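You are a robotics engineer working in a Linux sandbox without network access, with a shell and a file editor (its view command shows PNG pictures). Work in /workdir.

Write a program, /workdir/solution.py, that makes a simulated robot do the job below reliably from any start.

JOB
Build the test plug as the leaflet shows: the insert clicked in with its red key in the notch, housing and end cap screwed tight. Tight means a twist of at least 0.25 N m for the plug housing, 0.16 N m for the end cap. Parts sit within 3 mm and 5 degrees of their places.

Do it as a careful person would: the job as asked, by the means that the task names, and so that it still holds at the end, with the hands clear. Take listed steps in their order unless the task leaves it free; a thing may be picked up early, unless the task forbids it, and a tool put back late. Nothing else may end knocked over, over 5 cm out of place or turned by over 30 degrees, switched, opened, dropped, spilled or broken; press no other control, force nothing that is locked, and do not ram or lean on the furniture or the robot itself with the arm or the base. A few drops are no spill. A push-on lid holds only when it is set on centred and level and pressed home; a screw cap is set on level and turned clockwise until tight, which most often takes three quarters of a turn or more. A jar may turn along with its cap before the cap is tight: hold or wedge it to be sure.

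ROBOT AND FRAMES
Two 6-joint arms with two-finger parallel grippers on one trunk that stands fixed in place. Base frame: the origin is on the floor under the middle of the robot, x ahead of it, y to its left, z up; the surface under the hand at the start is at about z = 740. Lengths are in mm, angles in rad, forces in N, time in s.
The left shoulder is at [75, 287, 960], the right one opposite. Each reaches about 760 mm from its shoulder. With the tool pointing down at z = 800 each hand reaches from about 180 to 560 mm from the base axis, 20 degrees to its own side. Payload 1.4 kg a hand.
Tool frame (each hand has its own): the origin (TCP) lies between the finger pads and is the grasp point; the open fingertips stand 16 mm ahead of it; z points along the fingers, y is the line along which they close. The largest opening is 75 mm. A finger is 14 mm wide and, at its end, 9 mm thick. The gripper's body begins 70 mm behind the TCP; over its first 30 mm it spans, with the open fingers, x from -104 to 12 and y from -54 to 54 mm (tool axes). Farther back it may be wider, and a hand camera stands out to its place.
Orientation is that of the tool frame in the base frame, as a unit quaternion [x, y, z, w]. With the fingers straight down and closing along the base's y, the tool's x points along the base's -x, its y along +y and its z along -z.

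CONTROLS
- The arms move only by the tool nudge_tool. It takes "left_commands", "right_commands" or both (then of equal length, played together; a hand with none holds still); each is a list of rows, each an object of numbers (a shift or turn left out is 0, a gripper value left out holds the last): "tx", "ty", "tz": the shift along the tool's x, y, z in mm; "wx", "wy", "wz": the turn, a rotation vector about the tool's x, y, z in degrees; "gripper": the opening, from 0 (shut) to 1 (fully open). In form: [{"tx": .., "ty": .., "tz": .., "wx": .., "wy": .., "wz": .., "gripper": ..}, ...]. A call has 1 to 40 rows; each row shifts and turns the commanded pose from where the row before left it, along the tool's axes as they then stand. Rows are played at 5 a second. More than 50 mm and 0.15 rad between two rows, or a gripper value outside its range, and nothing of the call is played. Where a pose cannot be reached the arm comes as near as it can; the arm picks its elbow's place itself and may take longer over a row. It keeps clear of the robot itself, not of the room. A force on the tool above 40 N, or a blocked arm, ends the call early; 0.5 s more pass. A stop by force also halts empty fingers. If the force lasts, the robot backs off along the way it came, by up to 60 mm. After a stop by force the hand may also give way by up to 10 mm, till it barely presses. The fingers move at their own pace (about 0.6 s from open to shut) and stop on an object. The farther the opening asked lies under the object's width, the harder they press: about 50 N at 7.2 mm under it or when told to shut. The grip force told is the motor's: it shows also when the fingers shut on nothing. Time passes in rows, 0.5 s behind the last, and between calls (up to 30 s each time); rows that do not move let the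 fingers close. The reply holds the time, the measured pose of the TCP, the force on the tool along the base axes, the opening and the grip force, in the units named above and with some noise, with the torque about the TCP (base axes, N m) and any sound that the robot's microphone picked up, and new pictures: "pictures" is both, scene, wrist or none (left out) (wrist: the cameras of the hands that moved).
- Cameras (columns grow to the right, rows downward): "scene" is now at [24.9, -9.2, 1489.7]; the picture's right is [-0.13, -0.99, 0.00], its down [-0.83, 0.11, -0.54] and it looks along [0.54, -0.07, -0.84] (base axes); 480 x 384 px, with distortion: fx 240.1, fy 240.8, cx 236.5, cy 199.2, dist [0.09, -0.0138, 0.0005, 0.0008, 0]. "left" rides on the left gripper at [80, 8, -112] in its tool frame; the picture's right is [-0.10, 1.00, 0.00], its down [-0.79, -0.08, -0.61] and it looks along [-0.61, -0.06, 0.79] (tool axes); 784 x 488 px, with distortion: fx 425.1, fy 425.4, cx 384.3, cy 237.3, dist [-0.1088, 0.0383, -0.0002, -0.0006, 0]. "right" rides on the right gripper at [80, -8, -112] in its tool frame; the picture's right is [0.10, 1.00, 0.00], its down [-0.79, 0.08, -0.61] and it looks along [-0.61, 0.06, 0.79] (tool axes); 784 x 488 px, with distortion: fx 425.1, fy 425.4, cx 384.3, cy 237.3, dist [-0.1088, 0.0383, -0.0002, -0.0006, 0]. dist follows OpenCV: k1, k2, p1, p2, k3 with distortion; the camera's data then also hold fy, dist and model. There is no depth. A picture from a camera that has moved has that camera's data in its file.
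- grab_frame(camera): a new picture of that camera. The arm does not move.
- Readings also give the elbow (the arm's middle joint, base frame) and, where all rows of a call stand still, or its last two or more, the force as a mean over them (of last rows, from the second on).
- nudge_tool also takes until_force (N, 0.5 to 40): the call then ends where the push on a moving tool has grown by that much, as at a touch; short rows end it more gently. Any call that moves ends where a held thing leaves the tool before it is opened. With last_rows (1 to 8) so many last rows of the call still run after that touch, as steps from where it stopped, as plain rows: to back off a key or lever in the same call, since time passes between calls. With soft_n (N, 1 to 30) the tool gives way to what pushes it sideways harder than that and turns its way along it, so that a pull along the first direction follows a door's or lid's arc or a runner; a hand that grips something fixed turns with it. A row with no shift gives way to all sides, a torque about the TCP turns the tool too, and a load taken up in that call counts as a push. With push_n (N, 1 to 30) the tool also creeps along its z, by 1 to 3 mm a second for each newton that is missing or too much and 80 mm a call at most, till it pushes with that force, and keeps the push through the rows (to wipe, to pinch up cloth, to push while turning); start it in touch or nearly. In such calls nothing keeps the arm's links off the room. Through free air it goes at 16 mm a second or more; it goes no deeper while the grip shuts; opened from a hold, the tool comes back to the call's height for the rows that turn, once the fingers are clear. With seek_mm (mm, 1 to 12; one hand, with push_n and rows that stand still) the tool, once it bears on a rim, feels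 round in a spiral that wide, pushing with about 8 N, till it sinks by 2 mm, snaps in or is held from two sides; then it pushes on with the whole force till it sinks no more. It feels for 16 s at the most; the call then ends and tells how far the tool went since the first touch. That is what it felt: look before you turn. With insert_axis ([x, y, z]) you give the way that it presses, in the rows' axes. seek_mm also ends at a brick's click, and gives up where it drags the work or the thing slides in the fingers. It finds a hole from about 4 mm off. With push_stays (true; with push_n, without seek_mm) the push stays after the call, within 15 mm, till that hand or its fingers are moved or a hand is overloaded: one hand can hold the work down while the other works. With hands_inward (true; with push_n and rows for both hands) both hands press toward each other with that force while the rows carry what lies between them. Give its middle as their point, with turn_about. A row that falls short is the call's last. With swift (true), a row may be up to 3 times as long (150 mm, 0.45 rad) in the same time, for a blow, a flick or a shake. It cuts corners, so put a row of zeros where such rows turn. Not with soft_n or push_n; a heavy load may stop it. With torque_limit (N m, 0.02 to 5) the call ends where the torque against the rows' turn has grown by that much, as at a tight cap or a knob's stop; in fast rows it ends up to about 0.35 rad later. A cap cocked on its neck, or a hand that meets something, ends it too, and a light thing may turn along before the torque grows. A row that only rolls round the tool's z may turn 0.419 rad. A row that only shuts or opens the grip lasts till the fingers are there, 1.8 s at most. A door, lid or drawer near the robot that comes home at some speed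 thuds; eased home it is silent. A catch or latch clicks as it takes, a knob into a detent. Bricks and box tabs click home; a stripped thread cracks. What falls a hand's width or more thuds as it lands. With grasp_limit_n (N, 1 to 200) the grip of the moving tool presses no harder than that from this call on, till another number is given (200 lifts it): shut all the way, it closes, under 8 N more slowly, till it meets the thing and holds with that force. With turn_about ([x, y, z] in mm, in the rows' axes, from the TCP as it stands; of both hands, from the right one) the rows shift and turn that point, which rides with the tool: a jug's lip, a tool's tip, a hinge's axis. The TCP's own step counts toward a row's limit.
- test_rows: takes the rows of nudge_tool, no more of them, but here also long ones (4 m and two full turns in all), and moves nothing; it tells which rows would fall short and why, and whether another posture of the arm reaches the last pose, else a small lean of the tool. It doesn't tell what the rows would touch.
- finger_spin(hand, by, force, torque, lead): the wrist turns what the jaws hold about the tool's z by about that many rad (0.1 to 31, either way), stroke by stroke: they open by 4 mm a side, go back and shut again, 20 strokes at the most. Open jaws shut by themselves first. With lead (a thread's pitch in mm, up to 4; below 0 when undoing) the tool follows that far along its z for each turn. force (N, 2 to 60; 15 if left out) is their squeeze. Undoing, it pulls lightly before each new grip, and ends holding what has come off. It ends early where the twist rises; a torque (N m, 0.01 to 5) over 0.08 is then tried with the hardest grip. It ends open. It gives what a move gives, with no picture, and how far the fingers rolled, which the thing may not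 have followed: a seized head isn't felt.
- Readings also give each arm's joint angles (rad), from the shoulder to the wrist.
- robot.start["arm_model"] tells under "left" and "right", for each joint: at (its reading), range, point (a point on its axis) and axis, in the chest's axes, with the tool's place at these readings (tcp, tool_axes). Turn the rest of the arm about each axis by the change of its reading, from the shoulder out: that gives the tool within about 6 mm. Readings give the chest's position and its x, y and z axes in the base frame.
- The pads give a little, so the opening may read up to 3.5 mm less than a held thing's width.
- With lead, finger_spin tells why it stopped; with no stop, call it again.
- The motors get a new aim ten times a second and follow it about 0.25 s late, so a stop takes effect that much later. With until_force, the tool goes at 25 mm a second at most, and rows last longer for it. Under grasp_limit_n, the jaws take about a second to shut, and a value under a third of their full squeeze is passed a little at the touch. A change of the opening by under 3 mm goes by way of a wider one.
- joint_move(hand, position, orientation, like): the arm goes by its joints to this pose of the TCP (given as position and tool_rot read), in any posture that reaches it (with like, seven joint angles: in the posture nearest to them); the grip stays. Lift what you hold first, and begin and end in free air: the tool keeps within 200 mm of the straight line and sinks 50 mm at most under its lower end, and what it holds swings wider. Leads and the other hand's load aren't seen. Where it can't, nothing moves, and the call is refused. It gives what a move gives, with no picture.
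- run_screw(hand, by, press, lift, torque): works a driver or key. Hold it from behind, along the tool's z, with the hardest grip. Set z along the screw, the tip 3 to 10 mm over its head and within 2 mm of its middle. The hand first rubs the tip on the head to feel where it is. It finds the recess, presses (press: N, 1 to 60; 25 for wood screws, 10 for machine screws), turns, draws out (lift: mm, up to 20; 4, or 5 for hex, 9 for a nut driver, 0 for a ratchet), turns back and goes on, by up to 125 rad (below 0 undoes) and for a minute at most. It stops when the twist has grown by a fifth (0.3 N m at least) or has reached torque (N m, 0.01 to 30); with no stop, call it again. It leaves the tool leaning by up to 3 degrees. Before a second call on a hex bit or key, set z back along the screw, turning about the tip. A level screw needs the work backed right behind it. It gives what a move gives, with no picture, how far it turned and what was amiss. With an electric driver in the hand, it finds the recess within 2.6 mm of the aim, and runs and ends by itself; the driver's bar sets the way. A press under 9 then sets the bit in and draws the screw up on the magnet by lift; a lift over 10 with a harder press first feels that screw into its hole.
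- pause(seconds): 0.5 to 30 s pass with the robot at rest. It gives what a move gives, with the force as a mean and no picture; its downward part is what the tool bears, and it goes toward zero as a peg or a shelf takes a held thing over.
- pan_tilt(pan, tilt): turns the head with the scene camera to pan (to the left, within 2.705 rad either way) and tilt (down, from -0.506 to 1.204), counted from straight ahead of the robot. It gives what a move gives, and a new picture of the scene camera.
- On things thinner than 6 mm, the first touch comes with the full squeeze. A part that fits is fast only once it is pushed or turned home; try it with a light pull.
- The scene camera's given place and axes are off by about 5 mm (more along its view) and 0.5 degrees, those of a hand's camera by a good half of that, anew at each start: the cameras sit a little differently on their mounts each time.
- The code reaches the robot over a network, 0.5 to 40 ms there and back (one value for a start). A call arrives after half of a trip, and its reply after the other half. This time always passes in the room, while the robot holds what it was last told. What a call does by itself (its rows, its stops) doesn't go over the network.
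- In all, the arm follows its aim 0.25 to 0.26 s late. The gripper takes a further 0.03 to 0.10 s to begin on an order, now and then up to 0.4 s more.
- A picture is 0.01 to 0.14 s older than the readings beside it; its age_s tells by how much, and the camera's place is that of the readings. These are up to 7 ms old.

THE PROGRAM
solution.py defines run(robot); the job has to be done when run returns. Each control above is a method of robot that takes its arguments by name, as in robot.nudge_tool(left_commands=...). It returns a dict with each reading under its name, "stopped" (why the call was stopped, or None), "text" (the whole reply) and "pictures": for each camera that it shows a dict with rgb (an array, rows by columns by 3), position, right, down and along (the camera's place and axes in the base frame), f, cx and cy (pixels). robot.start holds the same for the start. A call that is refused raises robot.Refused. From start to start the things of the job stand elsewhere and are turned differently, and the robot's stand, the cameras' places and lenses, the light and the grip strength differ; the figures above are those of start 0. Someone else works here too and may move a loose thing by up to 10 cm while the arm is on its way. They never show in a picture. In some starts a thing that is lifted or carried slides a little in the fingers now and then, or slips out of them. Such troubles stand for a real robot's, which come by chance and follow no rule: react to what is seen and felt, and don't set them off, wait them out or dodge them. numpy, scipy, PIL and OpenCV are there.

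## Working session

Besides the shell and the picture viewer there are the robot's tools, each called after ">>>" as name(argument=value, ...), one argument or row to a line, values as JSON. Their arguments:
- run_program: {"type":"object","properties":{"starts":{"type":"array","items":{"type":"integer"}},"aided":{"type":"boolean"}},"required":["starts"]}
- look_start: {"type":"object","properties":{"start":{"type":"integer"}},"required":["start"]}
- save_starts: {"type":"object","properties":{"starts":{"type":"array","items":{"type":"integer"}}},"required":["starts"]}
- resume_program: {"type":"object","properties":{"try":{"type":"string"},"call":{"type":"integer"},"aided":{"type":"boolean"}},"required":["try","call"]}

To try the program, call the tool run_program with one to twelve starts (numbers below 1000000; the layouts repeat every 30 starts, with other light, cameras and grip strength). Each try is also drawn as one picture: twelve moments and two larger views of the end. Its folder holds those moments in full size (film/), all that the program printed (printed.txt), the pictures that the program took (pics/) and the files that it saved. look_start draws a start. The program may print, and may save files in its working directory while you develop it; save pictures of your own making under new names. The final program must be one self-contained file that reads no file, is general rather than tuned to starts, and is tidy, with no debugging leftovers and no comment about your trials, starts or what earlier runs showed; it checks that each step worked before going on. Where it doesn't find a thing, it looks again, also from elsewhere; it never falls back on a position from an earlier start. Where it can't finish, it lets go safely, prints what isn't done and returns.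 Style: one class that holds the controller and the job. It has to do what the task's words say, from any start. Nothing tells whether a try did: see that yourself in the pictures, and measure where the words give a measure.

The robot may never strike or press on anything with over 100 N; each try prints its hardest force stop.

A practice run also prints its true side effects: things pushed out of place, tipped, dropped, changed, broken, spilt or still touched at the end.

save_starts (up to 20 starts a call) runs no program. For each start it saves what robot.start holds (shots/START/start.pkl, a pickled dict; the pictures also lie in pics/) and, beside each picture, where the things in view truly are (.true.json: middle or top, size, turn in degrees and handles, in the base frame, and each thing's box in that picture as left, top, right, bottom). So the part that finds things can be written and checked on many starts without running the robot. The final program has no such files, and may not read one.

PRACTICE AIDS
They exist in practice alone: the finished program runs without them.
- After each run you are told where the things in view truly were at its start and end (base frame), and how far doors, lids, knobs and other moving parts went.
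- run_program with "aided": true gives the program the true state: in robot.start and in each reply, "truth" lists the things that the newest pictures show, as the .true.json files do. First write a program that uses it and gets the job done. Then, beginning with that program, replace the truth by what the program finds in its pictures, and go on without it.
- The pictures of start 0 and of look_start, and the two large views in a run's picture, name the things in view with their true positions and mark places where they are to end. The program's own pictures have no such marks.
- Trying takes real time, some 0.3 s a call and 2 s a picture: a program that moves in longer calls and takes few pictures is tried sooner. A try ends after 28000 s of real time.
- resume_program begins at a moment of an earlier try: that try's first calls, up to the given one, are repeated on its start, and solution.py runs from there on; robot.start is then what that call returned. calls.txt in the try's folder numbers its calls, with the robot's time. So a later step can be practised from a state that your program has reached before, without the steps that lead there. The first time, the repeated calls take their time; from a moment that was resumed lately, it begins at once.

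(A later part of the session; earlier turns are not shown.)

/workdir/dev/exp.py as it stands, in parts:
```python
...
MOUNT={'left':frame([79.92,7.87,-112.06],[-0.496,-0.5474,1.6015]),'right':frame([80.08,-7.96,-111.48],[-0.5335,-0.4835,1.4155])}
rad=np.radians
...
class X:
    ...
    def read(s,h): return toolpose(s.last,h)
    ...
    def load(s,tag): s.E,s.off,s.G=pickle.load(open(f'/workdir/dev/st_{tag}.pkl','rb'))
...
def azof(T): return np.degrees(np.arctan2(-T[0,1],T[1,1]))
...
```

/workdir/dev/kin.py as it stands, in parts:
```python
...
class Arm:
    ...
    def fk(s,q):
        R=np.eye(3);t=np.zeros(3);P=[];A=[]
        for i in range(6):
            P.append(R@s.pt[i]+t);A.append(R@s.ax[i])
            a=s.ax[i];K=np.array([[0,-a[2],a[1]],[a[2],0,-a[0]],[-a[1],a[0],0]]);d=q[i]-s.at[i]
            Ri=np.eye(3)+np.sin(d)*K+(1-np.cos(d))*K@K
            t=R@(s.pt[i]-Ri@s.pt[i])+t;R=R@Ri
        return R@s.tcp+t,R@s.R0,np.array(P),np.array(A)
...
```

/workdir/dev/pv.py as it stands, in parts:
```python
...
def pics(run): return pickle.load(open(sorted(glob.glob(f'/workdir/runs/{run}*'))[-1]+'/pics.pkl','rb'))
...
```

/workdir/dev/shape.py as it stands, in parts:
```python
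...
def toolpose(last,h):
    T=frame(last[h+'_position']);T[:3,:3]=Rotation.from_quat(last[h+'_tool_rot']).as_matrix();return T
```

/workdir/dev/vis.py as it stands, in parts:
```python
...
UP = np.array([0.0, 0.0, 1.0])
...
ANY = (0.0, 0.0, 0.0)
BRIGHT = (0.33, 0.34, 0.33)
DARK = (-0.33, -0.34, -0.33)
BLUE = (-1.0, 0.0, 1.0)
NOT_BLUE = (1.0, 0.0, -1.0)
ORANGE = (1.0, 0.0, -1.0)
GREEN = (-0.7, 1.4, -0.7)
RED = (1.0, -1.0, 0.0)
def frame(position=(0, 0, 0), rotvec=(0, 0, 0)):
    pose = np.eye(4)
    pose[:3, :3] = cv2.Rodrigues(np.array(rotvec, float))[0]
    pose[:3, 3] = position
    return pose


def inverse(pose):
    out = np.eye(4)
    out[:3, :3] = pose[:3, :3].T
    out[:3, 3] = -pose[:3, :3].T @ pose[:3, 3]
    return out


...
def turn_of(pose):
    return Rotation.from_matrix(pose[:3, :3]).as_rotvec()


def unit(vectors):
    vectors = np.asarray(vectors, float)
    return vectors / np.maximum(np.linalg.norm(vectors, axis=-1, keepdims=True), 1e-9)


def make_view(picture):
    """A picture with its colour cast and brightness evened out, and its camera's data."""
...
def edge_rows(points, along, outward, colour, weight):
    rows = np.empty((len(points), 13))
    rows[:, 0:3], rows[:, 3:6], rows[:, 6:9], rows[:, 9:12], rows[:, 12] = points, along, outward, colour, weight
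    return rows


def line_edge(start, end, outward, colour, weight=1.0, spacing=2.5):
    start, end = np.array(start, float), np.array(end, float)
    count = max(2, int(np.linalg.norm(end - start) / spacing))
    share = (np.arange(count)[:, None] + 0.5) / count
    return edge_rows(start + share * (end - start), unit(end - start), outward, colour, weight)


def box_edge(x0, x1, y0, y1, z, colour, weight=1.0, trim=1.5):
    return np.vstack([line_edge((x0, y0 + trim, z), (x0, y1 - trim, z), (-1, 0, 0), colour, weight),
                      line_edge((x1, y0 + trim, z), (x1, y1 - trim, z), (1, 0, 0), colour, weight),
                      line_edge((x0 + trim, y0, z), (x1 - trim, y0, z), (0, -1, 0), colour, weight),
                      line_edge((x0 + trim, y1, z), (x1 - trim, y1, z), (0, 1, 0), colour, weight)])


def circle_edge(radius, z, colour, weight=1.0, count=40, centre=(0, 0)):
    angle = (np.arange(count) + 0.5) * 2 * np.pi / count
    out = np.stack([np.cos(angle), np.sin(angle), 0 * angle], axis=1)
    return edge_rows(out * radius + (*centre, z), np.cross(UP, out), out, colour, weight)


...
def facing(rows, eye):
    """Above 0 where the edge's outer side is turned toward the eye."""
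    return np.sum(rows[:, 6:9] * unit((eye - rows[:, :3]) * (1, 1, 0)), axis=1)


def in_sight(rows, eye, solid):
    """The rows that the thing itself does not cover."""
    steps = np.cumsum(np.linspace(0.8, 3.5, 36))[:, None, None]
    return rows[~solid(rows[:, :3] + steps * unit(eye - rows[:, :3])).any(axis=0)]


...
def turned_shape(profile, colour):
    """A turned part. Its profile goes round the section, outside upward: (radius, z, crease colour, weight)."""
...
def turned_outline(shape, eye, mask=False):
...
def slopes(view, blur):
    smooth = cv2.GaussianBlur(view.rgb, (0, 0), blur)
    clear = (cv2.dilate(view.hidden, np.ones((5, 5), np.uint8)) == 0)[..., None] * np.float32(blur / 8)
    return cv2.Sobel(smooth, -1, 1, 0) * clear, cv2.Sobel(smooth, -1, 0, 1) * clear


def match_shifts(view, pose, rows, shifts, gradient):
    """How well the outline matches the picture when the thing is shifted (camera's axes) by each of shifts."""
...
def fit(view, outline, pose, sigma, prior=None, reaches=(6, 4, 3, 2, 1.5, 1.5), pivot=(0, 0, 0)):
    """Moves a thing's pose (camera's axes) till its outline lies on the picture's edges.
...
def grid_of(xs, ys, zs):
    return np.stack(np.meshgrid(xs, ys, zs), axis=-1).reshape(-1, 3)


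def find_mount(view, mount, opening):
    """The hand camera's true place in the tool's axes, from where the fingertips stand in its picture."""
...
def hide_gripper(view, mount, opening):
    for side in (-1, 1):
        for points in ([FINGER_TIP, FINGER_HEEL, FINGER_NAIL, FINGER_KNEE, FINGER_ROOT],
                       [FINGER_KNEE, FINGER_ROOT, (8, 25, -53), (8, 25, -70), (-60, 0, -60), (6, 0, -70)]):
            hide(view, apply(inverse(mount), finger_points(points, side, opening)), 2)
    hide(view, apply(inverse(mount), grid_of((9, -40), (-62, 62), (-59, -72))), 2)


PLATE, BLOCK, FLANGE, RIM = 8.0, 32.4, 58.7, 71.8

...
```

```bash
cd /workdir && cat dev/cal.py dev/shape.py dev/pv.py dev/geo.py dev/summ.py; python3 dev/summ.py | head -70
```

```text
import sys;sys.path.insert(0,'/workdir/dev')
from ringcal import *
import os
SETS=[('ring',pics('011')[:6],0),('insert',pics('015')[:4],98),('sleeve',pics('015')[-4:]+pics('027'),108),('housing',pics('024')[:5]+pics('028'),125),('cap',pics('026')[-9:-3]+[p for p in pics('026') if p['name']=='ccal'][-1:][:0],135)]
if not os.path.exists('/workdir/dev/calposes.pkl'):
    out=[]
    for st,P,b in SETS:
        for p in P:
            v,r=fixpose(p,b);out.append((r.pose,r.score))
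    pickle.dump(out,open('/workdir/dev/calposes.pkl','wb'))
poses=pickle.load(open('/workdir/dev/calposes.pkl','rb'));items=[];k=0
for n,(st,P,b) in enumerate(SETS):
    for p in P:
        v=make_view(p['pic']);hide_gripper(v,mount[p['h']],p['last'][p['h']+'_gripper_width']);M,sc=poses[k];k+=1
        if sc>.7: items.append(dict(view=v,pose=M,prior=M,sigma=[10]*3+[.05]*3,stage=n))
print(len(items))
par=dict(px=49.85,py=65,pz=8,pl=3.8,bx=29.9,by=36.2,bz=32.4,l0=34.2,l1=46.5,ly=28.6,lz=8,ox=38.3,oy=53.5,oz=12.45,orad=1.96,rim=71.8,bore=13.6,col=16.8,
  R=19.1,r=2.1,rx=.38,ry=.63,rz=60.3,ir=13,it=86.5,ib=9.25,iz=91.8,ix=0,iy=0,sr=12.5,si=9.9,s0=86.7,s1=108.7,sx=0,sy=0,
  hr=21,h0=62.7,hk=96,hc=17,hs=112.7,hn=12.4,hi=9,ht=124.7,hx=0,hy=0,cr=16.5,c0=113.2,ck=129.5,ct=15,c1=133.2,cx=0,cy=0)
def shapes(p):
    return dict(insert=(turned_shape([(-1,0,ANY,0),(p['ir'],0,ANY,0),(p['ir'],p['it']-50,ANY,.5),(p['ib'],p['it']-50,ANY,.3),(p['ib'],p['iz']-50,ANY,.5),(-1,p['iz']-50,ANY,0)],BLUE),[p['ix'],p['iy'],50]),
     sleeve=(turned_shape([(p['si'],0,ANY,0),(p['sr'],0,ANY,.5),(p['sr'],p['s1']-p['s0'],ANY,.7),(p['si'],p['s1']-p['s0'],DARK,1.5)],ANY),[p['sx'],p['sy'],p['s0']]),
     housing=(turned_shape([(17,0,ANY,0),(p['hr'],0,ANY,.5),(p['hr'],p['hk']-p['h0'],ANY,0),(p['hc'],p['hs']-p['h0'],ANY,1),(p['hn'],p['hs']-p['h0'],ANY,0),(p['hn'],p['ht']-p['h0'],ANY,1),(p['hi'],p['ht']-p['h0'],ANY,1.5),(p['hi'],46,ANY,0)],ANY),[p['hx'],p['hy'],p['h0']]),
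     cap=(turned_shape([(-1,0,ANY,0),(p['cr'],0,ANY,.5),(p['cr'],p['ck']-p['c0'],ANY,.3),(p['ct'],p['c1']-p['c0'],ANY,.7),(-1,p['c1']-p['c0'],ANY,0)],ORANGE),[p['cx'],p['cy'],p['c0']]))
ON=[[],['insert'],['insert','sleeve'],['housing'],['housing','cap']]
cache={}
def ol(p,eye,it):
    key=tuple(p.values())
    if key not in cache: cache[key]=shapes(p)
    S=cache[key];base=it.get('eye') is None or not np.allclose(it['eye'],eye)
    top=box_edge(-p['px'],p['px'],-p['py'],p['py'],p['pz'],BLUE,1,4);low=box_edge(-p['px'],p['px'],-p['py'],p['py'],p['pl'],BLUE,.15,4);bl=box_edge(-p['bx'],p['bx'],-p['by'],p['by'],p['bz'],NOT_BLUE,.7,2)
    G=[(top,facing(top,eye)<0),(low,facing(low,eye)>0),(bl,facing(bl,eye)<0),(box_edge(p['l0'],p['l1'],-p['ly'],p['ly'],p['lz'],BRIGHT),True)]
    G+=[(circle_edge(p['orad'],p['oz'],DARK,1.5,8,(a*p['ox'],b*p['oy'])),True) for a in(-1,1) for b in(-1,1)]
    if it['stage']==0: G+=[(circle_edge(p['bore'],p['rim'],DARK),True),(circle_edge(p['col'],p['rim'],ANY,.3),True)]
    if it['stage']<3:
        m=circle_edge(p['R'],p['rz'],GREEN,1,40,(p['rx'],p['ry']));ac=unit(np.cross(m[:,3:6],eye-m[:,:3]))
        G+=[(edge_rows(m[:,:3]+s*p['r']*ac,m[:,3:6],s*ac,GREEN,1.),True) for s in(-1,1)]
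    for n in ON[it['stage']]:
        sh,o=S[n]
        if base: rows,seen=turned_outline(sh,eye-o,True);it[n]=(rows.copy(),seen,turned_rows(sh,eye-o)[0][:,:3])
        else:
            rows,seen,p0=it[n];rows=rows.copy();new=turned_rows(sh,eye-o)[0]
            if len(new)==len(rows): rows[:,:3]=new[:,:3]
        rows[:,:3]+=o;G+=[(rows,seen&(rows[:,2]>(73 if n=='insert' else 0)))]
    rows=np.vstack([g[0] for g in G])
    if base:
        keep=np.concatenate([np.broadcast_to(g[1],len(g[0])) for g in G])
        def solid(P):
            o=fixture_solid(P)
            for n in ON[it['stage']]: o=o|S[n][0].solid(P-S[n][1])
            return o
        it['keep']=keep&sight(rows,eye,solid);it['eye']=eye
    return rows,it['keep']
free=[k for k in par if k not in('pz','py')]
par=fit_shape(items,ol,par,free,reaches=(5,4,3,2,2,1.5,1.5))
print([round(i['score'],2) for i in items],np.mean([i['rms'] for i in items]))
pickle.dump((par,[{k:i[k] for k in('pose','rows','stage')} for i in items]),open('/workdir/dev/cal.pkl','wb'))
ims=[]
for i in (7,12,19,24,32,-5,-2,-1):
    it=items[i];im=draw(it['view'],it['pose'],it['rows'],None,3);c=(project(it['view'],apply(it['pose'],[0,0,[62,75,90,100,115][it['stage']]]))*3).astype(int);ims.append(crop(im,(c[0]-190,max(0,c[1]-260),c[0]+190,c[1]+260),1))
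grid(ims,4)
import sys;sys.path.insert(0,'/workdir/dev')
from vis import *
import json,pickle
np.set_printoptions(precision=2,suppress=True,linewidth=150)
def loadview(f):
    p=json.load(open(f[:-4]+'.json'));p['rgb']=cv2.imread(f)[...,::-1].copy();return make_view(p)
def darkmask(v):
    d=(v.rgb.max(2)<70).astype(np.uint8); d=cv2.morphologyEx(d,cv2.MORPH_OPEN,np.ones((3,3),np.uint8))
    n,l=cv2.connectedComponents(d); keep=set(np.unique(l[380:,150:650]))-{0}
    v.hidden=cv2.dilate(np.isin(l,list(keep)).astype(np.uint8),np.ones((5,5),np.uint8)); v.hidden[:165]=0; v.hidden[350:]=1
def draw(v,pose,rows,im=None,s=1,col=(255,0,255)):
    if im is None: im=cv2.resize(np.clip(v.rgb,0,255).astype(np.uint8),None,fx=s,fy=s,interpolation=cv2.INTER_CUBIC)
    px,_=on_picture(v,pose,rows)
    for p in px: cv2.circle(im,tuple(int(round(((a+.5)*s-.5)*16)) for a in p),12,col,-1,cv2.LINE_AA,4)
    return im
def fit_shape(items,outline,par,free,reaches=(8,6,4,3,2,2,1.5,1.5),psig={},extra=None):
    """items: list of dict(view,pose,prior(pose),sigma(6),**); outline(par,eye,item)->(rows, keep mask)"""
    par=dict(par);par0=dict(par);n=len(free)
    for reach in reaches:
        N=n+6*len(items);H=np.zeros((N,N));g=np.zeros(N);allr=[]
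        for i,it in enumerate(items):
            v,M=it['view'],it['pose'];eye=inverse(M)[:3,3]
            rows,keep=outline(par,eye,it);rows=rows[keep]
            px,nr=on_picture(v,M,rows);off,st,ok=find_edges(v,px,nr,rows[:,9:12],reach)
            J=np.zeros((len(px),n+6))
            for k,name in enumerate(free):
                r2=outline({**par,name:par[name]+1e-3},eye,it)[0]
                if len(r2)==len(keep): J[:,k]=np.sum((project(v,apply(M,r2[keep,:3]))-px)*nr,1)/1e-3
            for k in range(6):
                d=np.zeros(6);d[k]=1e-4
                J[:,n+k]=np.sum((project(v,apply(M@frame(d[:3],d[3:]),rows[:,:3]))-px)*nr,1)/1e-4
            w=rows[:,12]*ok*st/(st+5)/(1+(off/(0.4*reach))**2)**2/max(0.5,0.3*reach)**2
            idx=np.r_[np.arange(n),n+6*it.get('tie',i)+np.arange(6)]
            H[np.ix_(idx,idx)]+=J.T@(J*w[:,None]);g[idx]+=J.T@(w*off)
            D=inverse(M)@it['prior'];e=np.r_[D[:3,3],turn_of(D)];s=1/np.array(it['sigma'],float)**2
            own=n+6*i+np.arange(6);H[own,own]+=s;g[own]+=s*e
            good=ok&(st>2)&(abs(off)<1);it['score']=good.sum()/max(1,ok.sum());it['rms']=np.sqrt(np.mean(off[good]**2)) if good.any() else 9;it['rows']=rows;it['off']=off
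        for k,name in enumerate(free):
            s=1/psig.get(name,2.)**2;H[k,k]+=s;g[k]+=s*(par0[name]-par[name])
        d=np.linalg.solve(H,g)
        for k,name in enumerate(free): par[name]+=d[k]
        for i,it in enumerate(items):
            e=d[n+6*it.get('tie',i):][:6];it['pose']=it['pose']@frame(e[:3],e[3:])
    sd=np.sqrt(np.diag(np.linalg.inv(H)))
    print({k:'%.2f±%.2f'%(par[k],sd[i]) for i,k in enumerate(free)})
    return par
def sight(rows,eye,solid):
    steps=np.cumsum(np.linspace(0.8,3.5,36))[:,None,None]
    return ~solid(rows[:,:3]+steps*unit(eye-rows[:,:3])).any(axis=0)

def toolpose(last,h):
    T=frame(last[h+'_position']);T[:3,:3]=Rotation.from_quat(last[h+'_tool_rot']).as_matrix();return T
import sys,glob,pickle,cv2,numpy as np
def pics(run): return pickle.load(open(sorted(glob.glob(f'/workdir/runs/{run}*'))[-1]+'/pics.pkl','rb'))
def grid(ims,cols,out='a'):
    h=max(i.shape[0] for i in ims);w=max(i.shape[1] for i in ims)
    W=np.zeros((h*((len(ims)+cols-1)//cols),w*min(cols,len(ims)),3),np.uint8)
    for i,im in enumerate(ims): W[h*(i//cols):h*(i//cols)+im.shape[0],w*(i%cols):w*(i%cols)+im.shape[1]]=im
    cv2.imwrite(f'/workdir/view/{out}.png',W[...,::-1])
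def crop(im,box,s,label=None,rot=True):
    x0,y0,x1,y1=box
    c=cv2.resize(im[y0:y1,x0:x1],None,fx=s,fy=s,interpolation=cv2.INTER_CUBIC)
    if rot:c=c[::-1,::-1].copy()
    if label is not None: cv2.putText(c,str(label),(3,14),0,.5,(255,255,0),1)
    return c
import numpy as np, cv2, json
from scipy.spatial.transform import Rotation as Rot
np.set_printoptions(precision=2,suppress=True,linewidth=150)
class Cam:
    def __init__(s,p):
        s.rgb=p.get('rgb'); s.p=np.array(p['position'],float)
        s.R=Rot.from_matrix(np.array([p['right'],p['down'],p['along']]).T).as_matrix()
        s.f=np.array([p['f'],p.get('fy',p['f'])]); s.c=np.array([p['cx'],p['cy']]); s.k=np.array(p.get('dist',[0]*5),float)
    def pc(s,X):
        x=X[...,0]/X[...,2];y=X[...,1]/X[...,2];r=x*x+y*y;k=s.k
        g=1+r*(k[0]+r*(k[1]+r*k[4]))
        return np.stack([x*g+2*k[2]*x*y+k[3]*(r+2*x*x),y*g+k[2]*(r+2*y*y)+2*k[3]*x*y],-1)*s.f+s.c
    def proj(s,X): return s.pc((np.asarray(X,float)-s.p)@s.R)
    def rayc(s,uv):
        uv=np.asarray(uv,float);x=(uv-s.c)/s.f
        for _ in range(12):
            X=np.concatenate([x,np.ones(x.shape[:-1]+(1,))],-1)
            x=x+(uv-s.pc(X))/s.f
        return np.concatenate([x,np.ones(x.shape[:-1]+(1,))],-1)
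    def ray(s,uv): return s.rayc(uv)@s.R.T
    def onz(s,uv,z):
        d=s.ray(uv); return s.p+d*((z-s.p[2])/d[...,2])[...,None]
def load(f):
    p=json.load(open(f[:-4]+'.json'));p['rgb']=cv2.imread(f)[...,::-1].copy();return Cam(p)
def birds(c,z=745,x0=150,x1=850,y0=-550,y1=450,res=2):
    X,Y=np.meshgrid(np.arange(x1,x0,-res),np.arange(y1,y0,-res),indexing='ij')
    uv=c.proj(np.stack([X,Y,0*X+z],-1)).astype(np.float32)
    return cv2.remap(c.rgb,uv[...,0],uv[...,1],cv2.INTER_CUBIC)
import json,glob,pickle,numpy as np
from PIL import Image
for s in range(30):
    th={}
    for f in glob.glob(f'shots/{s}/pics/*.true.json'):
        for t in json.load(open(f))['things']: th[t['name']]=t
    d=pickle.load(open(f'shots/{s}/start.pkl','rb'))
    print(s,'L',d['left_position'],'R',d['right_position'],d['head pan, tilt'],d['chest position'])
    for n,t in th.items(): print('    ',n,t['centre'],t['size'],t['yaw'],t['tilt'],{k:v for k,v in t.items() if k not in('name','centre','size','yaw','tilt','box','foot_top_z')} or '')
for k in range(0,30,6):
    W=Image.new('RGB',(480*3*1,384*2))
    for i in range(6):
        d=pickle.load(open(f'shots/{k+i}/start.pkl','rb'))
        W.paste(Image.fromarray(d['pictures']['scene']['rgb']),(480*(i%3),384*(i//3)))
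    W.save(f'view/scenes{k}.png')
0 L [262.4, 80.2, 1022.7] R [298.2, -151.0, 988.1] [-0.129, 1.0] [-0.0, -0.0, 959.9]
     sealing ring [604.0, -39.0, 757.0] [42.0, 42.0, 4.0] -133.0 0 
     spacer sleeve [419.0, -38.0, 751.0] [25.0, 25.0, 22.0] 118.0 0 
     contact insert [634.0, 113.0, 765.0] [26.0, 29.0, 50.0] 165.0 0 
     plug housing [380.0, -144.0, 771.0] [42.0, 42.0, 62.0] 150.0 0 
     end cap [421.0, -227.0, 750.0] [34.0, 34.0, 20.0] 65.0 0 
     peg board [604.0, -39.0, 747.0] [320.0, 72.0, 15.0] -133.0 0 
     leaflet [722.0, -181.0, 873.0] [420.0, 193.0, 265.0] -129.0 0 
1 L [269.2, 53.6, 988.2] R [278.7, -279.5, 987.9] [-0.138, 1.093] [0.3, -0.2, 960.1]
     sealing ring [422.0, -170.0, 757.0] [42.0, 42.0, 4.0] -137.0 0 
     spacer sleeve [245.0, -207.0, 751.0] [25.0, 25.0, 22.0] -64.0 0 
     contact insert [398.0, 104.0, 765.0] [26.0, 29.0, 50.0] -14.0 0 
     plug housing [493.0, -42.0, 776.0] [42.0, 42.0, 62.0] -113.0 16 
     end cap [337.0, -300.0, 755.0] [34.0, 34.0, 20.0] -128.0 16 
     leaflet [500.0, -370.0, 873.0] [420.0, 193.0, 265.0] -138.0 0 
     peg board [422.0, -170.0, 747.0] [320.0, 72.0, 15.0] -137.0 0 
2 L [319.0, 231.3, 988.2] R [268.6, -53.9, 987.6] [0.456, 0.998] [0.1, 0.0, 960.0]
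     sealing ring [523.0, 170.0, 757.0] [42.0, 42.0, 4.0] -45.0 0 
     spacer sleeve [486.0, 21.0, 751.0] [25.0, 25.0, 22.0] -19.0 0 
     contact insert [689.0, -73.0, 765.0] [26.0, 29.0, 50.0] -172.0 0 
     plug housing [412.0, 332.0, 771.0] [42.0, 42.0, 62.0] -51.0 0 
     end cap [315.0, 101.0, 750.0] [34.0, 34.0, 20.0] 65.0 0 
     peg board [523.0, 170.0, 747.0] [320.0, 72.0, 15.0] -45.0 0 
3 L [260.9, 77.8, 1011.2] R [331.6, -213.7, 987.9] [-0.3, 1.073] [-0.2, -0.0, 960.1]
     sealing ring [466.0, -116.0, 757.0] [42.0, 42.0, 4.0] -131.0 0 
     spacer sleeve [285.0, -68.0, 751.0] [25.0, 25.0, 22.0] -63.0 0 
     contact insert [501.0, -46.0, 771.0] [26.0, 29.0, 50.0] 85.0 0 
     plug housing [508.0, 21.0, 774.0] [42.0, 42.0, 62.0] -126.0 9 
     end cap [375.0, -260.0, 754.0] [34.0, 34.0, 20.0] 100.0 15 
     peg board [466.0, -116.0, 747.0] [320.0, 72.0, 15.0] -131.0 0 
     leaflet [658.0, -241.0, 873.0] [420.0, 193.0, 265.0] -132.0 0 
4 L [270.5, 42.8, 988.5] R [337.1, -257.9, 988.0] [-0.307, 1.094] [0.1, 0.0, 960.2]
     sealing ring [417.0, -134.0, 757.0] [42.0, 42.0, 4.0] -135.0 0 
     spacer sleeve [230.0, -269.0, 751.0] [25.0, 25.0, 22.0] 107.0 0 
     contact insert [508.0, -74.0, 771.0] [26.0, 29.0, 50.0] -124.0 0 
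     plug housing [514.0, 127.0, 771.0] [42.0, 42.0, 62.0] -123.0 0 
     end cap [256.0, -138.0, 750.0] [34.0, 34.0, 20.0] 90.0 0 
     peg board [417.0, -134.0, 747.0] [320.0, 72.0, 15.0] -135.0 0 
     leaflet [640.0, -201.0, 873.0] [420.0, 193.0, 265.0] -140.0 0 
5 L [269.9, 45.9, 988.4] R [318.9, -233.1, 988.2] [-0.197, 1.04] [0.1, 0.1, 959.8]
     sealing ring [523.0, -170.0, 757.0] [42.0, 42.0, 4.0] -135.0 0 
     spacer sleeve [595.0, -141.0, 757.0] [25.0, 25.0, 22.0] 97.0 0 
     contact insert [520.0, 1.0, 765.0] [26.0, 29.0, 50.0] 0.0 0 
     plug housing [325.0, -159.0, 771.0] [42.0, 42.0, 62.0] -175.0 0 
     end cap [462.0, -324.0, 750.0] [34.0, 34.0, 20.0] -8.0 0 
     peg board [523.0, -170.0, 747.0] [320.0, 72.0, 15.0] -135.0 0 
     leaflet [693.0, -320.0, 873.0] [420.0, 193.0, 265.0] -140.0 0 
6 L [270.2, 449.8, 986.3] R [286.6, -171.5, 988.1] [0.042, 0.984] [-0.1, 0.1, 959.8]
     sealing ring [523.0, -99.0, 757.0] [42.0, 42.0, 4.0] -135.0 0 
     spacer sleeve [309.0, -125.0, 751.0] [25.0, 25.0, 22.0] 2.0 0 
     contact insert [622.0, 151.0, 765.0] [26.0, 29.0, 50.0] 102.0 0 
     plug housing [518.0, 97.0, 771.0] [42.0, 42.0, 62.0] 45.0 0 
     end cap [273.0, -199.0, 750.0] [34.0, 34.0, 20.0] -71.0 0 
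     peg board [523.0, -99.0, 747.0] [320.0, 72.0, 15.0] -135.0 0 
7 L [261.7, 84.1, 988.1] R [297.7, -150.8, 1008.5] [-0.284, 0.881] [0.1, 0.1, 960.0]
     sealing ring [523.0, -28.0, 757.0] [42.0, 42.0, 4.0] -135.0 0 
     spacer sleeve [720.0, 178.0, 751.0] [25.0, 25.0, 22.0] 145.0 0 
     contact insert [562.0, -95.0, 765.0] [26.0, 29.0, 50.0] -128.0 0 
     plug housing [397.0, -46.0, 771.0] [42.0, 42.0, 62.0] -176.0 0 
     end cap [508.0, -142.0, 750.0] [34.0, 34.0, 20.0] -37.0 0 
     peg board [523.0, -28.0, 747.0] [320.0, 72.0, 15.0] -135.0 0 
     leaflet [687.0, -173.0, 873.0] [420.0, 193.0, 265.0] -139.0 0 
8 L [262.5, 78.7, 988.4] R [295.9, -153.3, 987.6] [-0.019, 1.08] [0.1, -0.1, 959.9]
     sealing ring [428.0, -91.0, 757.0] [42.0, 42.0, 4.0] -140.0 0 
     spacer sleeve [385.0, -184.0, 755.0] [25.0, 25.0, 22.0] 92.0 21 
     contact insert [292.0, -123.0, 753.0] [26.0, 29.0, 50.0] 39.0 90 
     plug housing [432.0, -226.0, 771.0] [42.0, 42.0, 62.0] 32.0 0 
     end cap [571.0, 161.0, 750.0] [34.0, 34.0, 20.0] -166.0 0 
     peg board [428.0, -91.0, 747.0] [320.0, 72.0, 15.0] -140.0 0 
     leaflet [645.0, -236.0, 873.0] [420.0, 193.0, 265.0] -133.0 0 Traceback (most recent call last):
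  File "/workdir/dev/summ.py", line 9, in <module>
    for n,t in th.items(): print('    ',n,t['centre'],t['size'],t['yaw'],t['tilt'],{k:v for k,v in t.items() if k not in('name','centre','size','yaw','tilt','box','foot_top_z')} or '')
                           ~~~~~^^^^^^^^^^^^^^^^^^^^^^^^^^^^^^^^^^^^^^^^^^^^^^^^^^^^^^^^^^^^^^^^^^^^^^^^^^^^^^^^^^^^^^^^^^^^^^^^^^^^^^^^^^^^^^^^^^^^^^^^^^^^^^^^^^^^^^^^^^^^^^^^^^^^^^^^
BrokenPipeError: [Errno 32] Broken pipe
```

View /workdir/start0/pics/000_scene.png

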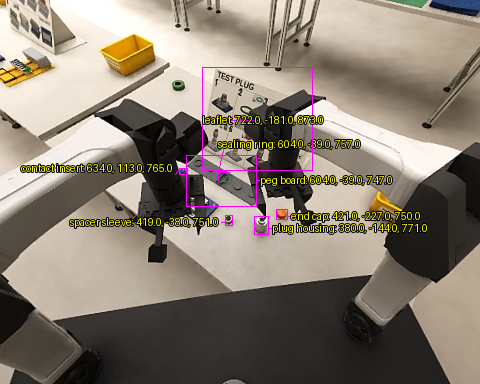

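```bash
cd /workdir && cat dev/ringcal.py dev/armerr.py; ls runs | tr '\n' ' '; python3 - <<'E'
import pickle,numpy as np
d=pickle.load(open('/workdir/shots/1/start.pkl','rb'))
print(d.keys()); print(d['arm_model']['left']); print(d['text'][:1500] if 'text' in d else '')
E
```

```text
import sys;sys.path.insert(0,'/workdir/dev')
from exp import *
from pv import *
d=pickle.load(open('/workdir/shots/1/start.pkl','rb'))
mount={h:find_mount(make_view(d['pictures'][h]),MOUNT[h],d[h+'_gripper_width'])[0] for h in MOUNT}
F=frame([318.2,-35.5,743.3],[0,0,rad(135)])
def fixpose(p,built=0):
    h=p['h'];v=make_view(p['pic']);hide_gripper(v,mount[h],p['last'][h+'_gripper_width'])
    ol=lambda eye:fixture_outline(eye,built)
    M=inverse(toolpose(p['last'],h)@mount[h])@F;rows=ol(inverse(M)[:3,3]);g=np.arange(-25,25.1,1.5);D=grid_of(g,g,[-10,0,10])@M[:3,:3].T
    M=frame(D[match_shifts(v,M,rows,D,slopes(v,3)).argmax()])@M
    r=fit(v,ol,M,[20,20,20,.1,.1,.1],reaches=(12,8,6,4,3,2,1.5,1.5),pivot=(0,0,RIM));return v,r
if __name__=='__main__':
  items=[]
  for p in pics('011')[:6]:
    v,r=fixpose(p);print(r.score,inverse(r.pose)[:3,3]);items.append(dict(view=v,pose=r.pose,prior=r.pose,sigma=[1e-3]*3+[1e-5]*3))
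  def ol(par,eye,it):
    m=circle_edge(par['R'],par['z'],GREEN,1,80,(par['x'],par['y']));ac=unit(np.cross(m[:,3:6],eye-m[:,:3]))
    rows=np.vstack([edge_rows(m[:,:3]+s*par['r']*ac,m[:,3:6],s*ac,GREEN,1.) for s in(-1,1)])
    return rows,sight(rows,eye,fixture_solid)
  par=fit_shape(items,ol,dict(R=19,r=2,x=0,y=0,z=60.7),['R','r','x','y','z'],reaches=(4,3,2,2,1.5,1.5))
  ims=[]
  for it in items:
    print(it['score'],it['rms']);im=draw(it['view'],it['pose'],it['rows'],None,4);c=(project(it['view'],apply(it['pose'],[0,0,62]))*4).astype(int);ims.append(crop(im,(c[0]-260,c[1]-240,c[0]+260,c[1]+240),1))
  grid(ims,3)
from shape import *; from pv import *
from kin import Arm
MOUNT={'left':frame([79.92,7.87,-112.06],[-0.496,-0.5474,1.6015]),'right':frame([80.08,-7.96,-111.48],[-0.5335,-0.4835,1.4155])}
d=pickle.load(open('shots/1/start.pkl','rb'))
mount,sc=find_mount(make_view(d['pictures']['left']),MOUNT['left'],d['left_gripper_width']);print(sc)
F=frame([318.5,-35.7,740],[0,0,np.radians(135)])
def findfix(v,F):
    M=inverse(v.pose)@F;rows=fixture_outline(inverse(M)[:3,3]);g=np.arange(-25,25.1,1.5);D=grid_of(g,g,[-10,0,10])@M[:3,:3].T
    M=frame(D[match_shifts(v,M,rows,D,slopes(v,3)).argmax()])@M
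    return fit(v,fixture_outline,M,[20,20,20,.1,.1,.1],reaches=(12,8,6,4,3,2,1.5,1.5),pivot=(0,0,RIM))
if __name__=='__main__':
  import time
  for run in('007','006'):
    for i,p in enumerate(pics(run)):
        if p['name']!='fix':continue
        v=make_view(p['pic']);hide_gripper(v,mount,p['last']['left_gripper_width']);t=time.time();r=findfix(v,F)
        true=F@inverse(r.pose)@inverse(mount);read=v.pose@inverse(MOUNT['left'])
        rim=apply(read@mount@r.pose,[0,0,RIM])
        if run=='006' or i%2==0 or i>20: print(i,'%.2f %.2f'%(r.score,r.share),'read',read[:3,3],'rim by readings',rim,'rot',np.degrees(turn_of(true@inverse(read))),r.spread*[1,1,1,57,57,57] if run=='006' else '')
    print(time.time()-t)
003_start0 004_start0 005_start0 005_start1 005_start2 005_start3 005_start4 005_start5 006_start1 007_start1 008_start1 009_start1 010_start1 011_start1 012_start1 013_start1 014_start1 015_start1 016_start1 017_start1 018_start1 019_start1 020_start1 021_start1 022_start1 023_start1 024_start1 025_start1 026_start1 027_start1 028_start1 dict_keys(['stopped', 'text', 't', 'left_position', 'left_tool_rot', 'left_ft_force', 'left_moment', 'left_gripper_width', 'left_grip_force', 'left_joint angles', 'left_elbow', 'right_position', 'right_tool_rot', 'right_ft_force', 'right_moment', 'right_gripper_width', 'right_grip_force', 'right_joint angles', 'right_elbow', 'chest position', 'chest axes', 'head pan, tilt', 'pictures', 'arm_model'])
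{'at': [0.77458, 0.30753, 0.0, 1.43431, 1.39242, 1.57621, 0.77301], 'range': [[-2.58309, 3.01942], [-1.53589, 2.05949], [0.0, 0.0], [0.03491, 3.05433], [-1.53589, 1.53589], [0.03491, 3.10669], [-2.05949, 2.05949]], 'point': [[60.0, 300.0, -40.9], [74.3, 286.0, 0.0], [74.3, 286.0, 0.0], [131.4, 230.1, 251.6], [311.3, 54.1, 269.1], [339.9, 26.1, 195.4], [312.0, 53.7, 159.8]], 'axis': [[0.0, 0.0, -1.0], [0.6994, 0.7148, 0.0], [0.0, 0.0, 0.0], [0.6994, 0.7148, 0.0], [0.6994, 0.7148, 0.0], [0.7147, -0.6994, 0.0074], [-0.0091, 0.0013, 1.0]], 'slides': [False, False, False, False, False, False, False], 'tcp': [269.2, 53.6, 28.4], 'tool_axes': [[-1.0, 0.0015, -0.0091], [0.0015, 1.0, -0.0013], [0.0091, -0.0013, -1.0]]}
t: 0.0
left_position: [269.2, 53.6, 988.2]
left_tool_rot: [0.001, 1.0, -0.001, 0.004]
left_ft_force: [-0.1, -0.3, 0.3]
left_moment: [-0.05, -0.02, -0.02]
left_gripper_width: 74.8
left_grip_force: 0.1
left_joint angles: [0.775, 0.307, 0.0, 1.435, 1.393, 1.576, 0.773]
left_elbow: [129.0, 231.2, 1210.2]
right_position: [278.7, -279.5, 987.9]
right_tool_rot: [0.0, 1.0, 0.004, 0.002]
right_ft_force: [0.3, 0.3, 0.3]
right_moment: [0.02, 0.02, 0.0]
right_gripper_width: 75.3
right_grip_force: 0.0
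right_joint angles: [0.073, -0.037, 0.0, 1.831, 1.344, 1.562, 0.073]
right_elbow: [69.4, -300.4, 1224.5]
chest position: [0.3, -0.2, 960.1]
chest axes: [[1.0, 0.0, 0.0], [0.0, 1.0, 0.0], [0.0, 0.0, 1.0]]
head pan, tilt: [-0.138, 1.093]
```

```bash
cd /workdir && cp dev/vis.py dev/vis_old.py && python3 - <<'E'
s=open('dev/vis.py').read()
i=s.index('PLATE, BLOCK, FLANGE, RIM')
s=s[:i]+'''# The fixture's frame: the origin on the plug's axis at the foot of the plate, x toward the label and the notch.
PLATE, BLOCK, FLANGE, RIM = 8.0, 32.3, 59.1, 72.4

SHAPES = {
    "insert": turned_shape([(-1, 0, ANY, 0), (12.96, 0, ANY, 0.5), (12.96, 37.6, ANY, 0.5), (9.2, 37.6, ANY, 0.3),
                            (9.2, 42.6, ANY, 0.5), (-1, 42.6, ANY, 0)], BLUE),
    "sleeve": turned_shape([(9.53, 0, DARK, 0.4), (12.57, 0, ANY, 0.5), (12.57, 21.0, ANY, 0.7), (9.53, 21.0, DARK, 1.5)], ANY),
    "housing": turned_shape([(17, 0, ANY, 0), (21, 0, ANY, 0.5), (21, 31.7, ANY, 0), (17, 49.2, ANY, 1), (12.08, 49.2, ANY, 0),
                             (12.08, 61.4, ANY, 1), (8.93, 61.4, ANY, 1.5), (8.93, 46, ANY, 0)], ANY),
    "cap": turned_shape([(-1, 0, ANY, 0), (16.9, 0, ANY, 0.5), (16.9, 15.2, ANY, 0.3), (15.05, 19.4, ANY, 0.7),
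                         (-1, 19.4, ANY, 0)], ORANGE),
}
SEATS = {"ring": 59.1, "insert": 50.2, "sleeve": 87.7, "housing": 63.7, "cap": 112.8}


def ring_outline(eye):
    middle = circle_edge(19.03, 2.05, GREEN)
    across = unit(np.cross(middle[:, 3:6], eye - middle[:, :3]))
    return np.vstack([edge_rows(middle[:, :3] + side * 2.14 * across, middle[:, 3:6], side * across, GREEN, 1.0)
                      for side in (-1, 1)])


def outline_of(name):
    return ring_outline if name == "ring" else lambda eye: turned_outline(SHAPES[name], eye)


def fixture_outline(eye, built=()):
    """The edges of the fixture, and of the parts that are built on it (a dict of their heights)."""
    built = {name: z for name, z in dict(built).items() if name in SHAPES}
    top = box_edge(-50, 50, -65, 65, PLATE, BLUE, 1, 4)
    block = box_edge(-29.8, 29.8, -35.9, 35.9, BLOCK, NOT_BLUE, 0.7, 2)
    rows = [top[facing(top, eye) < 0], block[facing(block, eye) < 0], box_edge(34.0, 46.3, -28.2, 28.2, 9.5, BRIGHT)]
    rows += [circle_edge(1.77, 13.1, DARK, 1.5, 8, (x, y)) for x in (-38.1, 38.1) for y in (-53.15, 53.15)]
    rows += [line_edge((22, side * 2.5, BLOCK), (28.5, side * 2.5, BLOCK), (0, side, 0), RED, 1, 1.5) for side in (-1, 1)]
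    rows += [circle_edge(13.25, RIM, DARK), circle_edge(16.8, RIM, ANY, 0.3)] if not built else []
    for name, z in built.items():
        part = turned_outline(SHAPES[name], eye - z * UP)
        part[:, 2] += z
        rows.append(part[part[:, 2] > RIM + 0.5])

    def solid(points):
        radius, z = np.hypot(points[..., 0], points[..., 1]), points[..., 2]
        inside = (np.abs(points[..., 0]) < 30.3) & (np.abs(points[..., 1]) < 37) & (z < BLOCK - 0.4)
        inside |= (radius < 21) & (z < FLANGE - 0.3) | (radius < 16.6) & (radius > 13.6) & (z < RIM - 0.3)
        for name, height in built.items():
            inside |= SHAPES[name].solid(points - height * UP)
        return inside

    return in_sight(np.vstack(rows), eye, solid)
'''
open('dev/vis.py','w').write(s)
E
cat > dev/jo.py <<'E'
import sys;sys.path.insert(0,'/workdir/dev')
from exp import *
from pv import *
d=pickle.load(open('/workdir/shots/1/start.pkl','rb'))
mount={h:find_mount(make_view(d['pictures'][h]),MOUNT[h],d[h+'_gripper_width'])[0] for h in MOUNT}
F=frame([318.2,-35.5,742.8],[0,0,rad(135)])
def B(*n): return {k:SEATS[k] for k in n}
SETS=[(pics('006'),B()),(pics('007')[::3],B()),(pics('011')[:6],B()),(pics('015')[:4],B('insert')),(pics('015')[-4:]+pics('027'),B('insert','sleeve')),(pics('024')[:5]+pics('028'),B('housing')),(pics('026')[-9:-3],B('housing','cap'))]
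out=[]
for P,b in SETS:
  for p in P:
    h=p.get('h','left');v=make_view(p['pic']);hide_gripper(v,mount[h],p['last'][h+'_gripper_width'])
    ol=lambda eye:fixture_outline(eye,b)
    M=inverse(toolpose(p['last'],h)@mount[h])@F
    if M[2,3]<60 or np.abs(M[:2,3]/M[2,3]).max()>1: continue
    rows=ol(inverse(M)[:3,3]);g=np.arange(-25,25.1,1.5);D=grid_of(g,g,[-10,0,10])@M[:3,:3].T
    M=frame(D[match_shifts(v,M,rows,D,slopes(v,3)).argmax()])@M
    r=fit(v,ol,M,[20,20,20,.1,.1,.1],reaches=(12,8,6,4,3,2,1.5,1.5),pivot=(0,0,RIM))
    if r.score>.6 and r.share>.3: out.append((h,p['last'],inverse(r.pose)@inverse(mount[h]),r.score,r.share))
print(len(out),[round(o[3],2) for o in out])
pickle.dump(out,open('/workdir/dev/jo.pkl','wb'))
E
python3 dev/jo.py
cat > dev/jo2.py <<'E'
import sys;sys.path.insert(0,'/workdir/dev')
from exp import *
from scipy.optimize import least_squares
d=pickle.load(open('/workdir/shots/1/start.pkl','rb'));out=pickle.load(open('/workdir/dev/jo.pkl','rb'))
arm={h:Arm(d['arm_model'][h],np.array([0,0,960.]),np.eye(3)) for h in MOUNT}
F0=frame([318.2,-35.5,742.8],[0,0,rad(135)])
for h in MOUNT:
    O=[o for o in out if o[0]==h];E=[];Js=[]
    for _,last,T,sc,sh in O:
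        q=np.array(last[h+'_joint angles'])[[0,1,3,4,5,6]];p,R,P,A=arm[h].fk(q);read=toolpose(last,h);true=F0@T
        E.append(np.r_[true[:3,3]-read[:3,3],turn_of(true@inverse(read))]);J=np.vstack([np.cross(A,p-P).T,A.T])
        Fj=np.zeros((6,4));Fj[:3,:3]=-np.eye(3);Fj[:3,3]=-np.cross(UP,true[:3,3]-F0[:3,3]);Fj[5,3]=-1
        Js.append(np.hstack([J,Fj,J*(J[2]/400)]))
    E=np.array(E);Js=np.array(Js);W=np.array([1,1,1,100,100,100])/1.
    print(h,len(O),'raw mean',E.mean(0)*[1,1,1,57,57,57],'sd',E.std(0)*[1,1,1,57,57,57])
    print('  fk-read',np.std([arm[h].fk(np.array(l[h+'_joint angles'])[[0,1,3,4,5,6]])[0]-toolpose(l,h)[:3,3] for _,l,*_ in O],axis=0))
    for sig in ([.03]*6+[1,1,1,.02]+[1e-6]*6,[.03]*6+[1,1,1,.02]+[.03]*6,[.03]*6+[10,10,3,.05]+[1e-6]*6):
        A=(Js*W[:,None]).reshape(-1,16);b=(E*W).ravel();x=np.linalg.solve(A.T@A+np.diag(1/np.array(sig)**2),A.T@b)
        r=E-Js@x;print('  x',np.degrees(x[:6]),x[6:9],np.degrees(x[9:]),'\n   res',r.std(0)*[1,1,1,57,57,57])
E
python3 dev/jo2.py
```

```text
74 [np.float64(0.86), np.float64(0.86), np.float64(0.8), np.float64(0.85), np.float64(0.82), np.float64(0.85), np.float64(0.84), np.float64(0.82), np.float64(0.81), np.float64(0.85), np.float64(0.82), np.float64(0.75), np.float64(0.71), np.float64(0.64), np.float64(0.82), np.float64(0.82), np.float64(0.81), np.float64(0.81), np.float64(0.81), np.float64(0.8), np.float64(0.65), np.float64(0.88), np.float64(0.73), np.float64(0.68), np.float64(0.82), np.float64(0.85), np.float64(0.86), np.float64(0.85), np.float64(0.86), np.float64(0.84), np.float64(0.84), np.float64(0.84), np.float64(0.84), np.float64(0.86), np.float64(0.75), np.float64(0.85), np.float64(0.87), np.float64(0.8), np.float64(0.84), np.float64(0.84), np.float64(0.89), np.float64(0.84), np.float64(0.83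), np.float64(0.83), np.float64(0.78), np.float64(0.71), np.float64(0.76), np.float64(0.67), np.float64(0.77), np.float64(0.74), np.float64(0.81), np.float64(0.77), np.float64(0.77), np.float64(0.74), np.float64(0.75), np.float64(0.68), np.float64(0.73), np.float64(0.83), np.float64(0.75), np.float64(0.76), np.float64(0.78), np.float64(0.76), np.float64(0.83), np.float64(0.87), np.float64(0.83), np.float64(0.83), np.float64(0.64), np.float64(0.66), np.float64(0.77), np.float64(0.86), np.float64(0.81), np.float64(0.82), np.float64(0.84), np.float64(0.82)]
left 34 raw mean [ 0.24  3.11 -1.47  0.8   0.15  1.52] sd [1.3  1.3  1.86 0.66 0.37 0.2 ]
  fk-read [0.29 0.27 0.3 ]
  x [-0.3   0.06  0.15  0.57  0.39  1.57] [-0.45  0.5   0.72] [ 0.39  0.   -0.   -0.   -0.   -0.    0.  ] 
   res [1.22 1.09 1.84 0.65 0.32 0.2 ]
  x [-0.29 -1.14 -0.16  0.72  0.38  1.47] [-0.38  0.43  0.86] [ 0.28  0.   -1.23 -0.31 -0.89 -1.24  0.01] 
   res [1.19 1.06 1.79 0.61 0.32 0.2 ]
  x [-0.12 -0.14  0.17  0.75  0.39  1.59] [-1.9   0.02  2.19] [ 0.23  0.   -0.   -0.   -0.   -0.    0.  ] 
   res [1.19 1.07 1.85 0.65 0.32 0.2 ]
right 40 raw mean [  1.45 -11.01  -2.99  -1.61   2.03  -2.81] sd [3.18 4.03 6.11 0.92 0.91 0.73]
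  fk-read [0.24 0.23 0.25]
  x [-1.63  1.18 -0.17  1.97 -0.07  2.2 ] [-0.97 -0.96 -3.08] [-0.82  0.   -0.   -0.   -0.    0.    0.  ] 
   res [2.3  3.64 4.86 0.86 0.92 0.62]
  x [-1.67 -1.21 -2.06  1.48 -0.1   1.65] [-1.06 -1.3  -3.21] [-0.28  0.   -2.47 -3.98  3.82  0.99  0.16] 
   res [2.2  3.76 4.06 0.89 0.75 0.63]
  x [-1.86  1.13  0.48  1.42 -0.05  2.35] [-0.64 -2.87 -5.56] [-1.21  0.   -0.   -0.    0.    0.    0.  ] 
   res [2.41 3.6  4.8  0.86 0.92 0.61]
```

```bash
cd /workdir && cat >> dev/jo2.py <<'E'
    if h=='right':
        for o,e,rr in list(zip(O,E,r))[::1]:
            T=toolpose(o[1],h);print('az %4.0f tilt %3.0f'%(azof(T),np.degrees(np.arccos(-T[2,2]))),np.round(e*[1,1,1,57,57,57],1),np.round(rr*[1,1,1,57,57,57],1),'%.2f %.2f'%o[3:])
E
python3 dev/jo2.py | tail -40
```

```text
az   30 tilt   0 [-8.7  6.6 11.3 -4.8 -0.8 -3.3] [-6.3 14.4 10.3 -3.4 -3.6 -0.3] 0.80 0.54
az   30 tilt  20 [ 0.8 -8.8 15.  -2.7 -1.1 -3.3] [ 5.8  0.1 16.  -2.1 -4.2 -0.4] 0.65 0.35
az   30 tilt   5 [ 2.2 -6.5 -6.   0.6  2.7 -3.5] [ 4.2  1.2 -7.6  2.1  0.1 -0.5] 0.88 0.46
az   30 tilt   5 [ -9.1 -21.6  19.3  -1.1   1.1  -3.4] [ -7.4 -13.7  17.8   0.4  -1.5  -0.4] 0.73 0.59
az   30 tilt   5 [ -6.  -17.1   9.5  -0.3   1.6  -3.5] [-4.2 -9.3  8.   1.2 -1.1 -0.5] 0.68 0.77
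az   30 tilt   5 [ 0.7 -4.9 -1.6 -0.5  2.  -3.3] [ 2.8  2.8 -3.2  1.  -0.6 -0.3] 0.82 0.89
az  -17 tilt   3 [  5.4 -10.4  -3.3  -1.5   1.8  -3.1] [ 2.6  0.1 -0.4  0.4 -0.5 -0.1] 0.85 0.99
az  -73 tilt   2 [  4.5 -11.2  -4.9  -2.1   1.6  -2.9] [ 1.2  1.  -0.7 -0.1 -0.7  0.1] 0.87 0.95
az   42 tilt   3 [  2.9 -11.   -2.5  -1.7   2.2  -3.2] [ 2.1  0.8 -0.3  0.4 -0.  -0.3] 0.80 0.94
az  103 tilt   2 [  2.2 -14.2  -3.6  -2.1   2.   -3.3] [ 1.4  0.2 -0.9  0.2  0.1 -0.4] 0.84 0.93
az   44 tilt   3 [-0.5 -8.  -2.8 -1.7  1.5 -2.8] [-3.4  1.8 -0.2  0.4 -0.7  0.2] 0.84 0.86
az   23 tilt   3 [  2.4 -11.   -2.7  -1.5   2.1  -3.1] [ 0.5 -0.5 -0.4  0.5 -0.1 -0.2] 0.71 0.96
az  -36 tilt   3 [ 2.9 -9.9 -3.9 -1.5  1.6 -2.7] [-0.6  0.5 -0.4  0.4 -0.7  0.2] 0.76 1.00
az   82 tilt   3 [  1.2 -12.9  -3.2  -1.8   2.1  -3.4] [-0.1 -0.5 -0.6  0.3  0.  -0.4] 0.67 0.96
az  143 tilt   3 [  2.4 -16.1  -5.   -2.3   1.9  -3.4] [-0.1 -1.3 -1.  -0.  -0.1 -0.4] 0.77 0.99
az   49 tilt   4 [ 1.9 -9.5 -2.5 -1.9  2.3 -2.7] [ 0.4  1.9 -0.1  0.2  0.1  0.3] 0.74 0.96
az  -52 tilt   2 [  5.4 -10.3  -4.7  -1.7   1.9  -3.1] [ 1.8  0.7 -0.9  0.2 -0.4 -0.2] 0.81 1.00
az  147 tilt   3 [  3.7 -15.3  -5.   -2.6   2.   -3.3] [ 1.4 -0.5 -1.  -0.3  0.1 -0.3] 0.77 0.99
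az  -11 tilt  16 [  5.  -11.8  -5.8  -1.5   1.8  -2.8] [ 1.1 -0.6 -2.   0.2 -0.   0.1] 0.77 0.97
az  108 tilt  16 [  0.6 -12.7  -4.1  -2.3   3.2  -2.7] [ 0.7  0.2 -0.2 -0.2  0.3  0.2] 0.74 0.96
az   48 tilt  23 [  1.5 -11.8  -6.5  -1.3   3.3  -2.4] [ 0.7 -0.5 -2.1  0.3  0.5  0.4] 0.75 0.95
az   17 tilt  38 [  5.3 -12.8  -9.6  -1.1   2.   -1.9] [ 1.3 -0.7 -4.6  0.2  0.1  0.6] 0.68 0.97
az   47 tilt  42 [  1.9 -10.9 -10.2  -0.7   3.5  -1.5] [ 1.6  0.1 -4.6  0.3  0.3  0.8] 0.73 1.00
az  -47 tilt   3 [ 4.  -9.4 -4.5 -1.9  1.8 -2.9] [-0.1  0.8 -0.7  0.  -0.6  0.1] 0.83 1.00
az    3 tilt   3 [ 3.2 -9.  -2.1 -1.5  1.8 -3.2] [ 0.6  0.7  0.5  0.5 -0.5 -0.2] 0.75 0.97
az   53 tilt   3 [  2.  -10.8  -2.7  -1.8   2.2  -3.3] [ 0.2  0.3 -0.4  0.3  0.1 -0.3] 0.76 0.96
az  143 tilt   3 [  1.7 -14.   -4.9  -2.6   2.1  -2.9] [-0.9  0.3 -0.8 -0.3  0.1  0. ] 0.78 1.00
az   47 tilt   4 [  1.7 -10.1  -2.5  -1.8   2.   -3. ] [-0.1  0.9 -0.1  0.3 -0.2 -0.1] 0.76 0.94
az  -51 tilt   2 [ 3.9 -8.8 -4.1 -1.7  1.6 -2.9] [ 0.   1.9 -0.4  0.2 -0.7  0.1] 0.83 1.00
az  -11 tilt  17 [  4.  -11.5  -5.8  -1.4   1.6  -2.8] [-0.1 -0.6 -1.9  0.3 -0.2  0.1] 0.87 0.94
az  107 tilt  16 [ -0.7 -12.5  -4.3  -2.2   3.1  -2.6] [-0.9  0.1 -0.4 -0.1  0.2  0.3] 0.83 0.96
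az   48 tilt  24 [  0.2 -11.3  -6.5  -1.4   2.8  -2.2] [-0.9 -0.3 -2.   0.1  0.1  0.6] 0.83 0.91
az   77 tilt  37 [  1.6 -11.8  -8.9   0.5   3.6   0.8] [ 2.8 -1.4 -3.9  1.8 -0.2  3.3] 0.64 0.95
az   48 tilt  43 [ -1.1 -12.  -11.    0.1   2.   -2.3] [-2.  -1.2 -5.1  1.2 -1.2  0. ] 0.66 1.00
az   48 tilt   4 [  1.9 -10.6  -2.8  -1.9   2.2  -3.2] [-0.2 -0.1 -0.2  0.2  0.  -0.3] 0.77 0.91
az  -41 tilt   2 [ 2.7 -8.2 -3.7 -1.6  1.9 -2.7] [-1.4  1.8 -0.1  0.3 -0.4  0.2] 0.86 1.00
az  137 tilt   3 [  2.1 -14.9  -4.4  -2.5   2.2  -3.2] [-0.5 -1.1 -0.6 -0.3  0.2 -0.2] 0.81 1.00
az   -1 tilt  24 [  3.3 -10.9  -6.4  -1.    1.9  -2.5] [-0.8 -0.3 -1.8  0.5 -0.1  0.3] 0.82 0.78
az   97 tilt  23 [ -1.2 -11.4  -5.2  -2.2   3.3  -2.5] [-1.8  0.5 -0.5 -0.2  0.1  0.3] 0.84 0.96
az   48 tilt  26 [  0.6 -11.3  -7.1  -1.2   3.1  -2.3] [-1.2 -0.6 -1.9  0.3  0.2  0.4] 0.82 0.77
```

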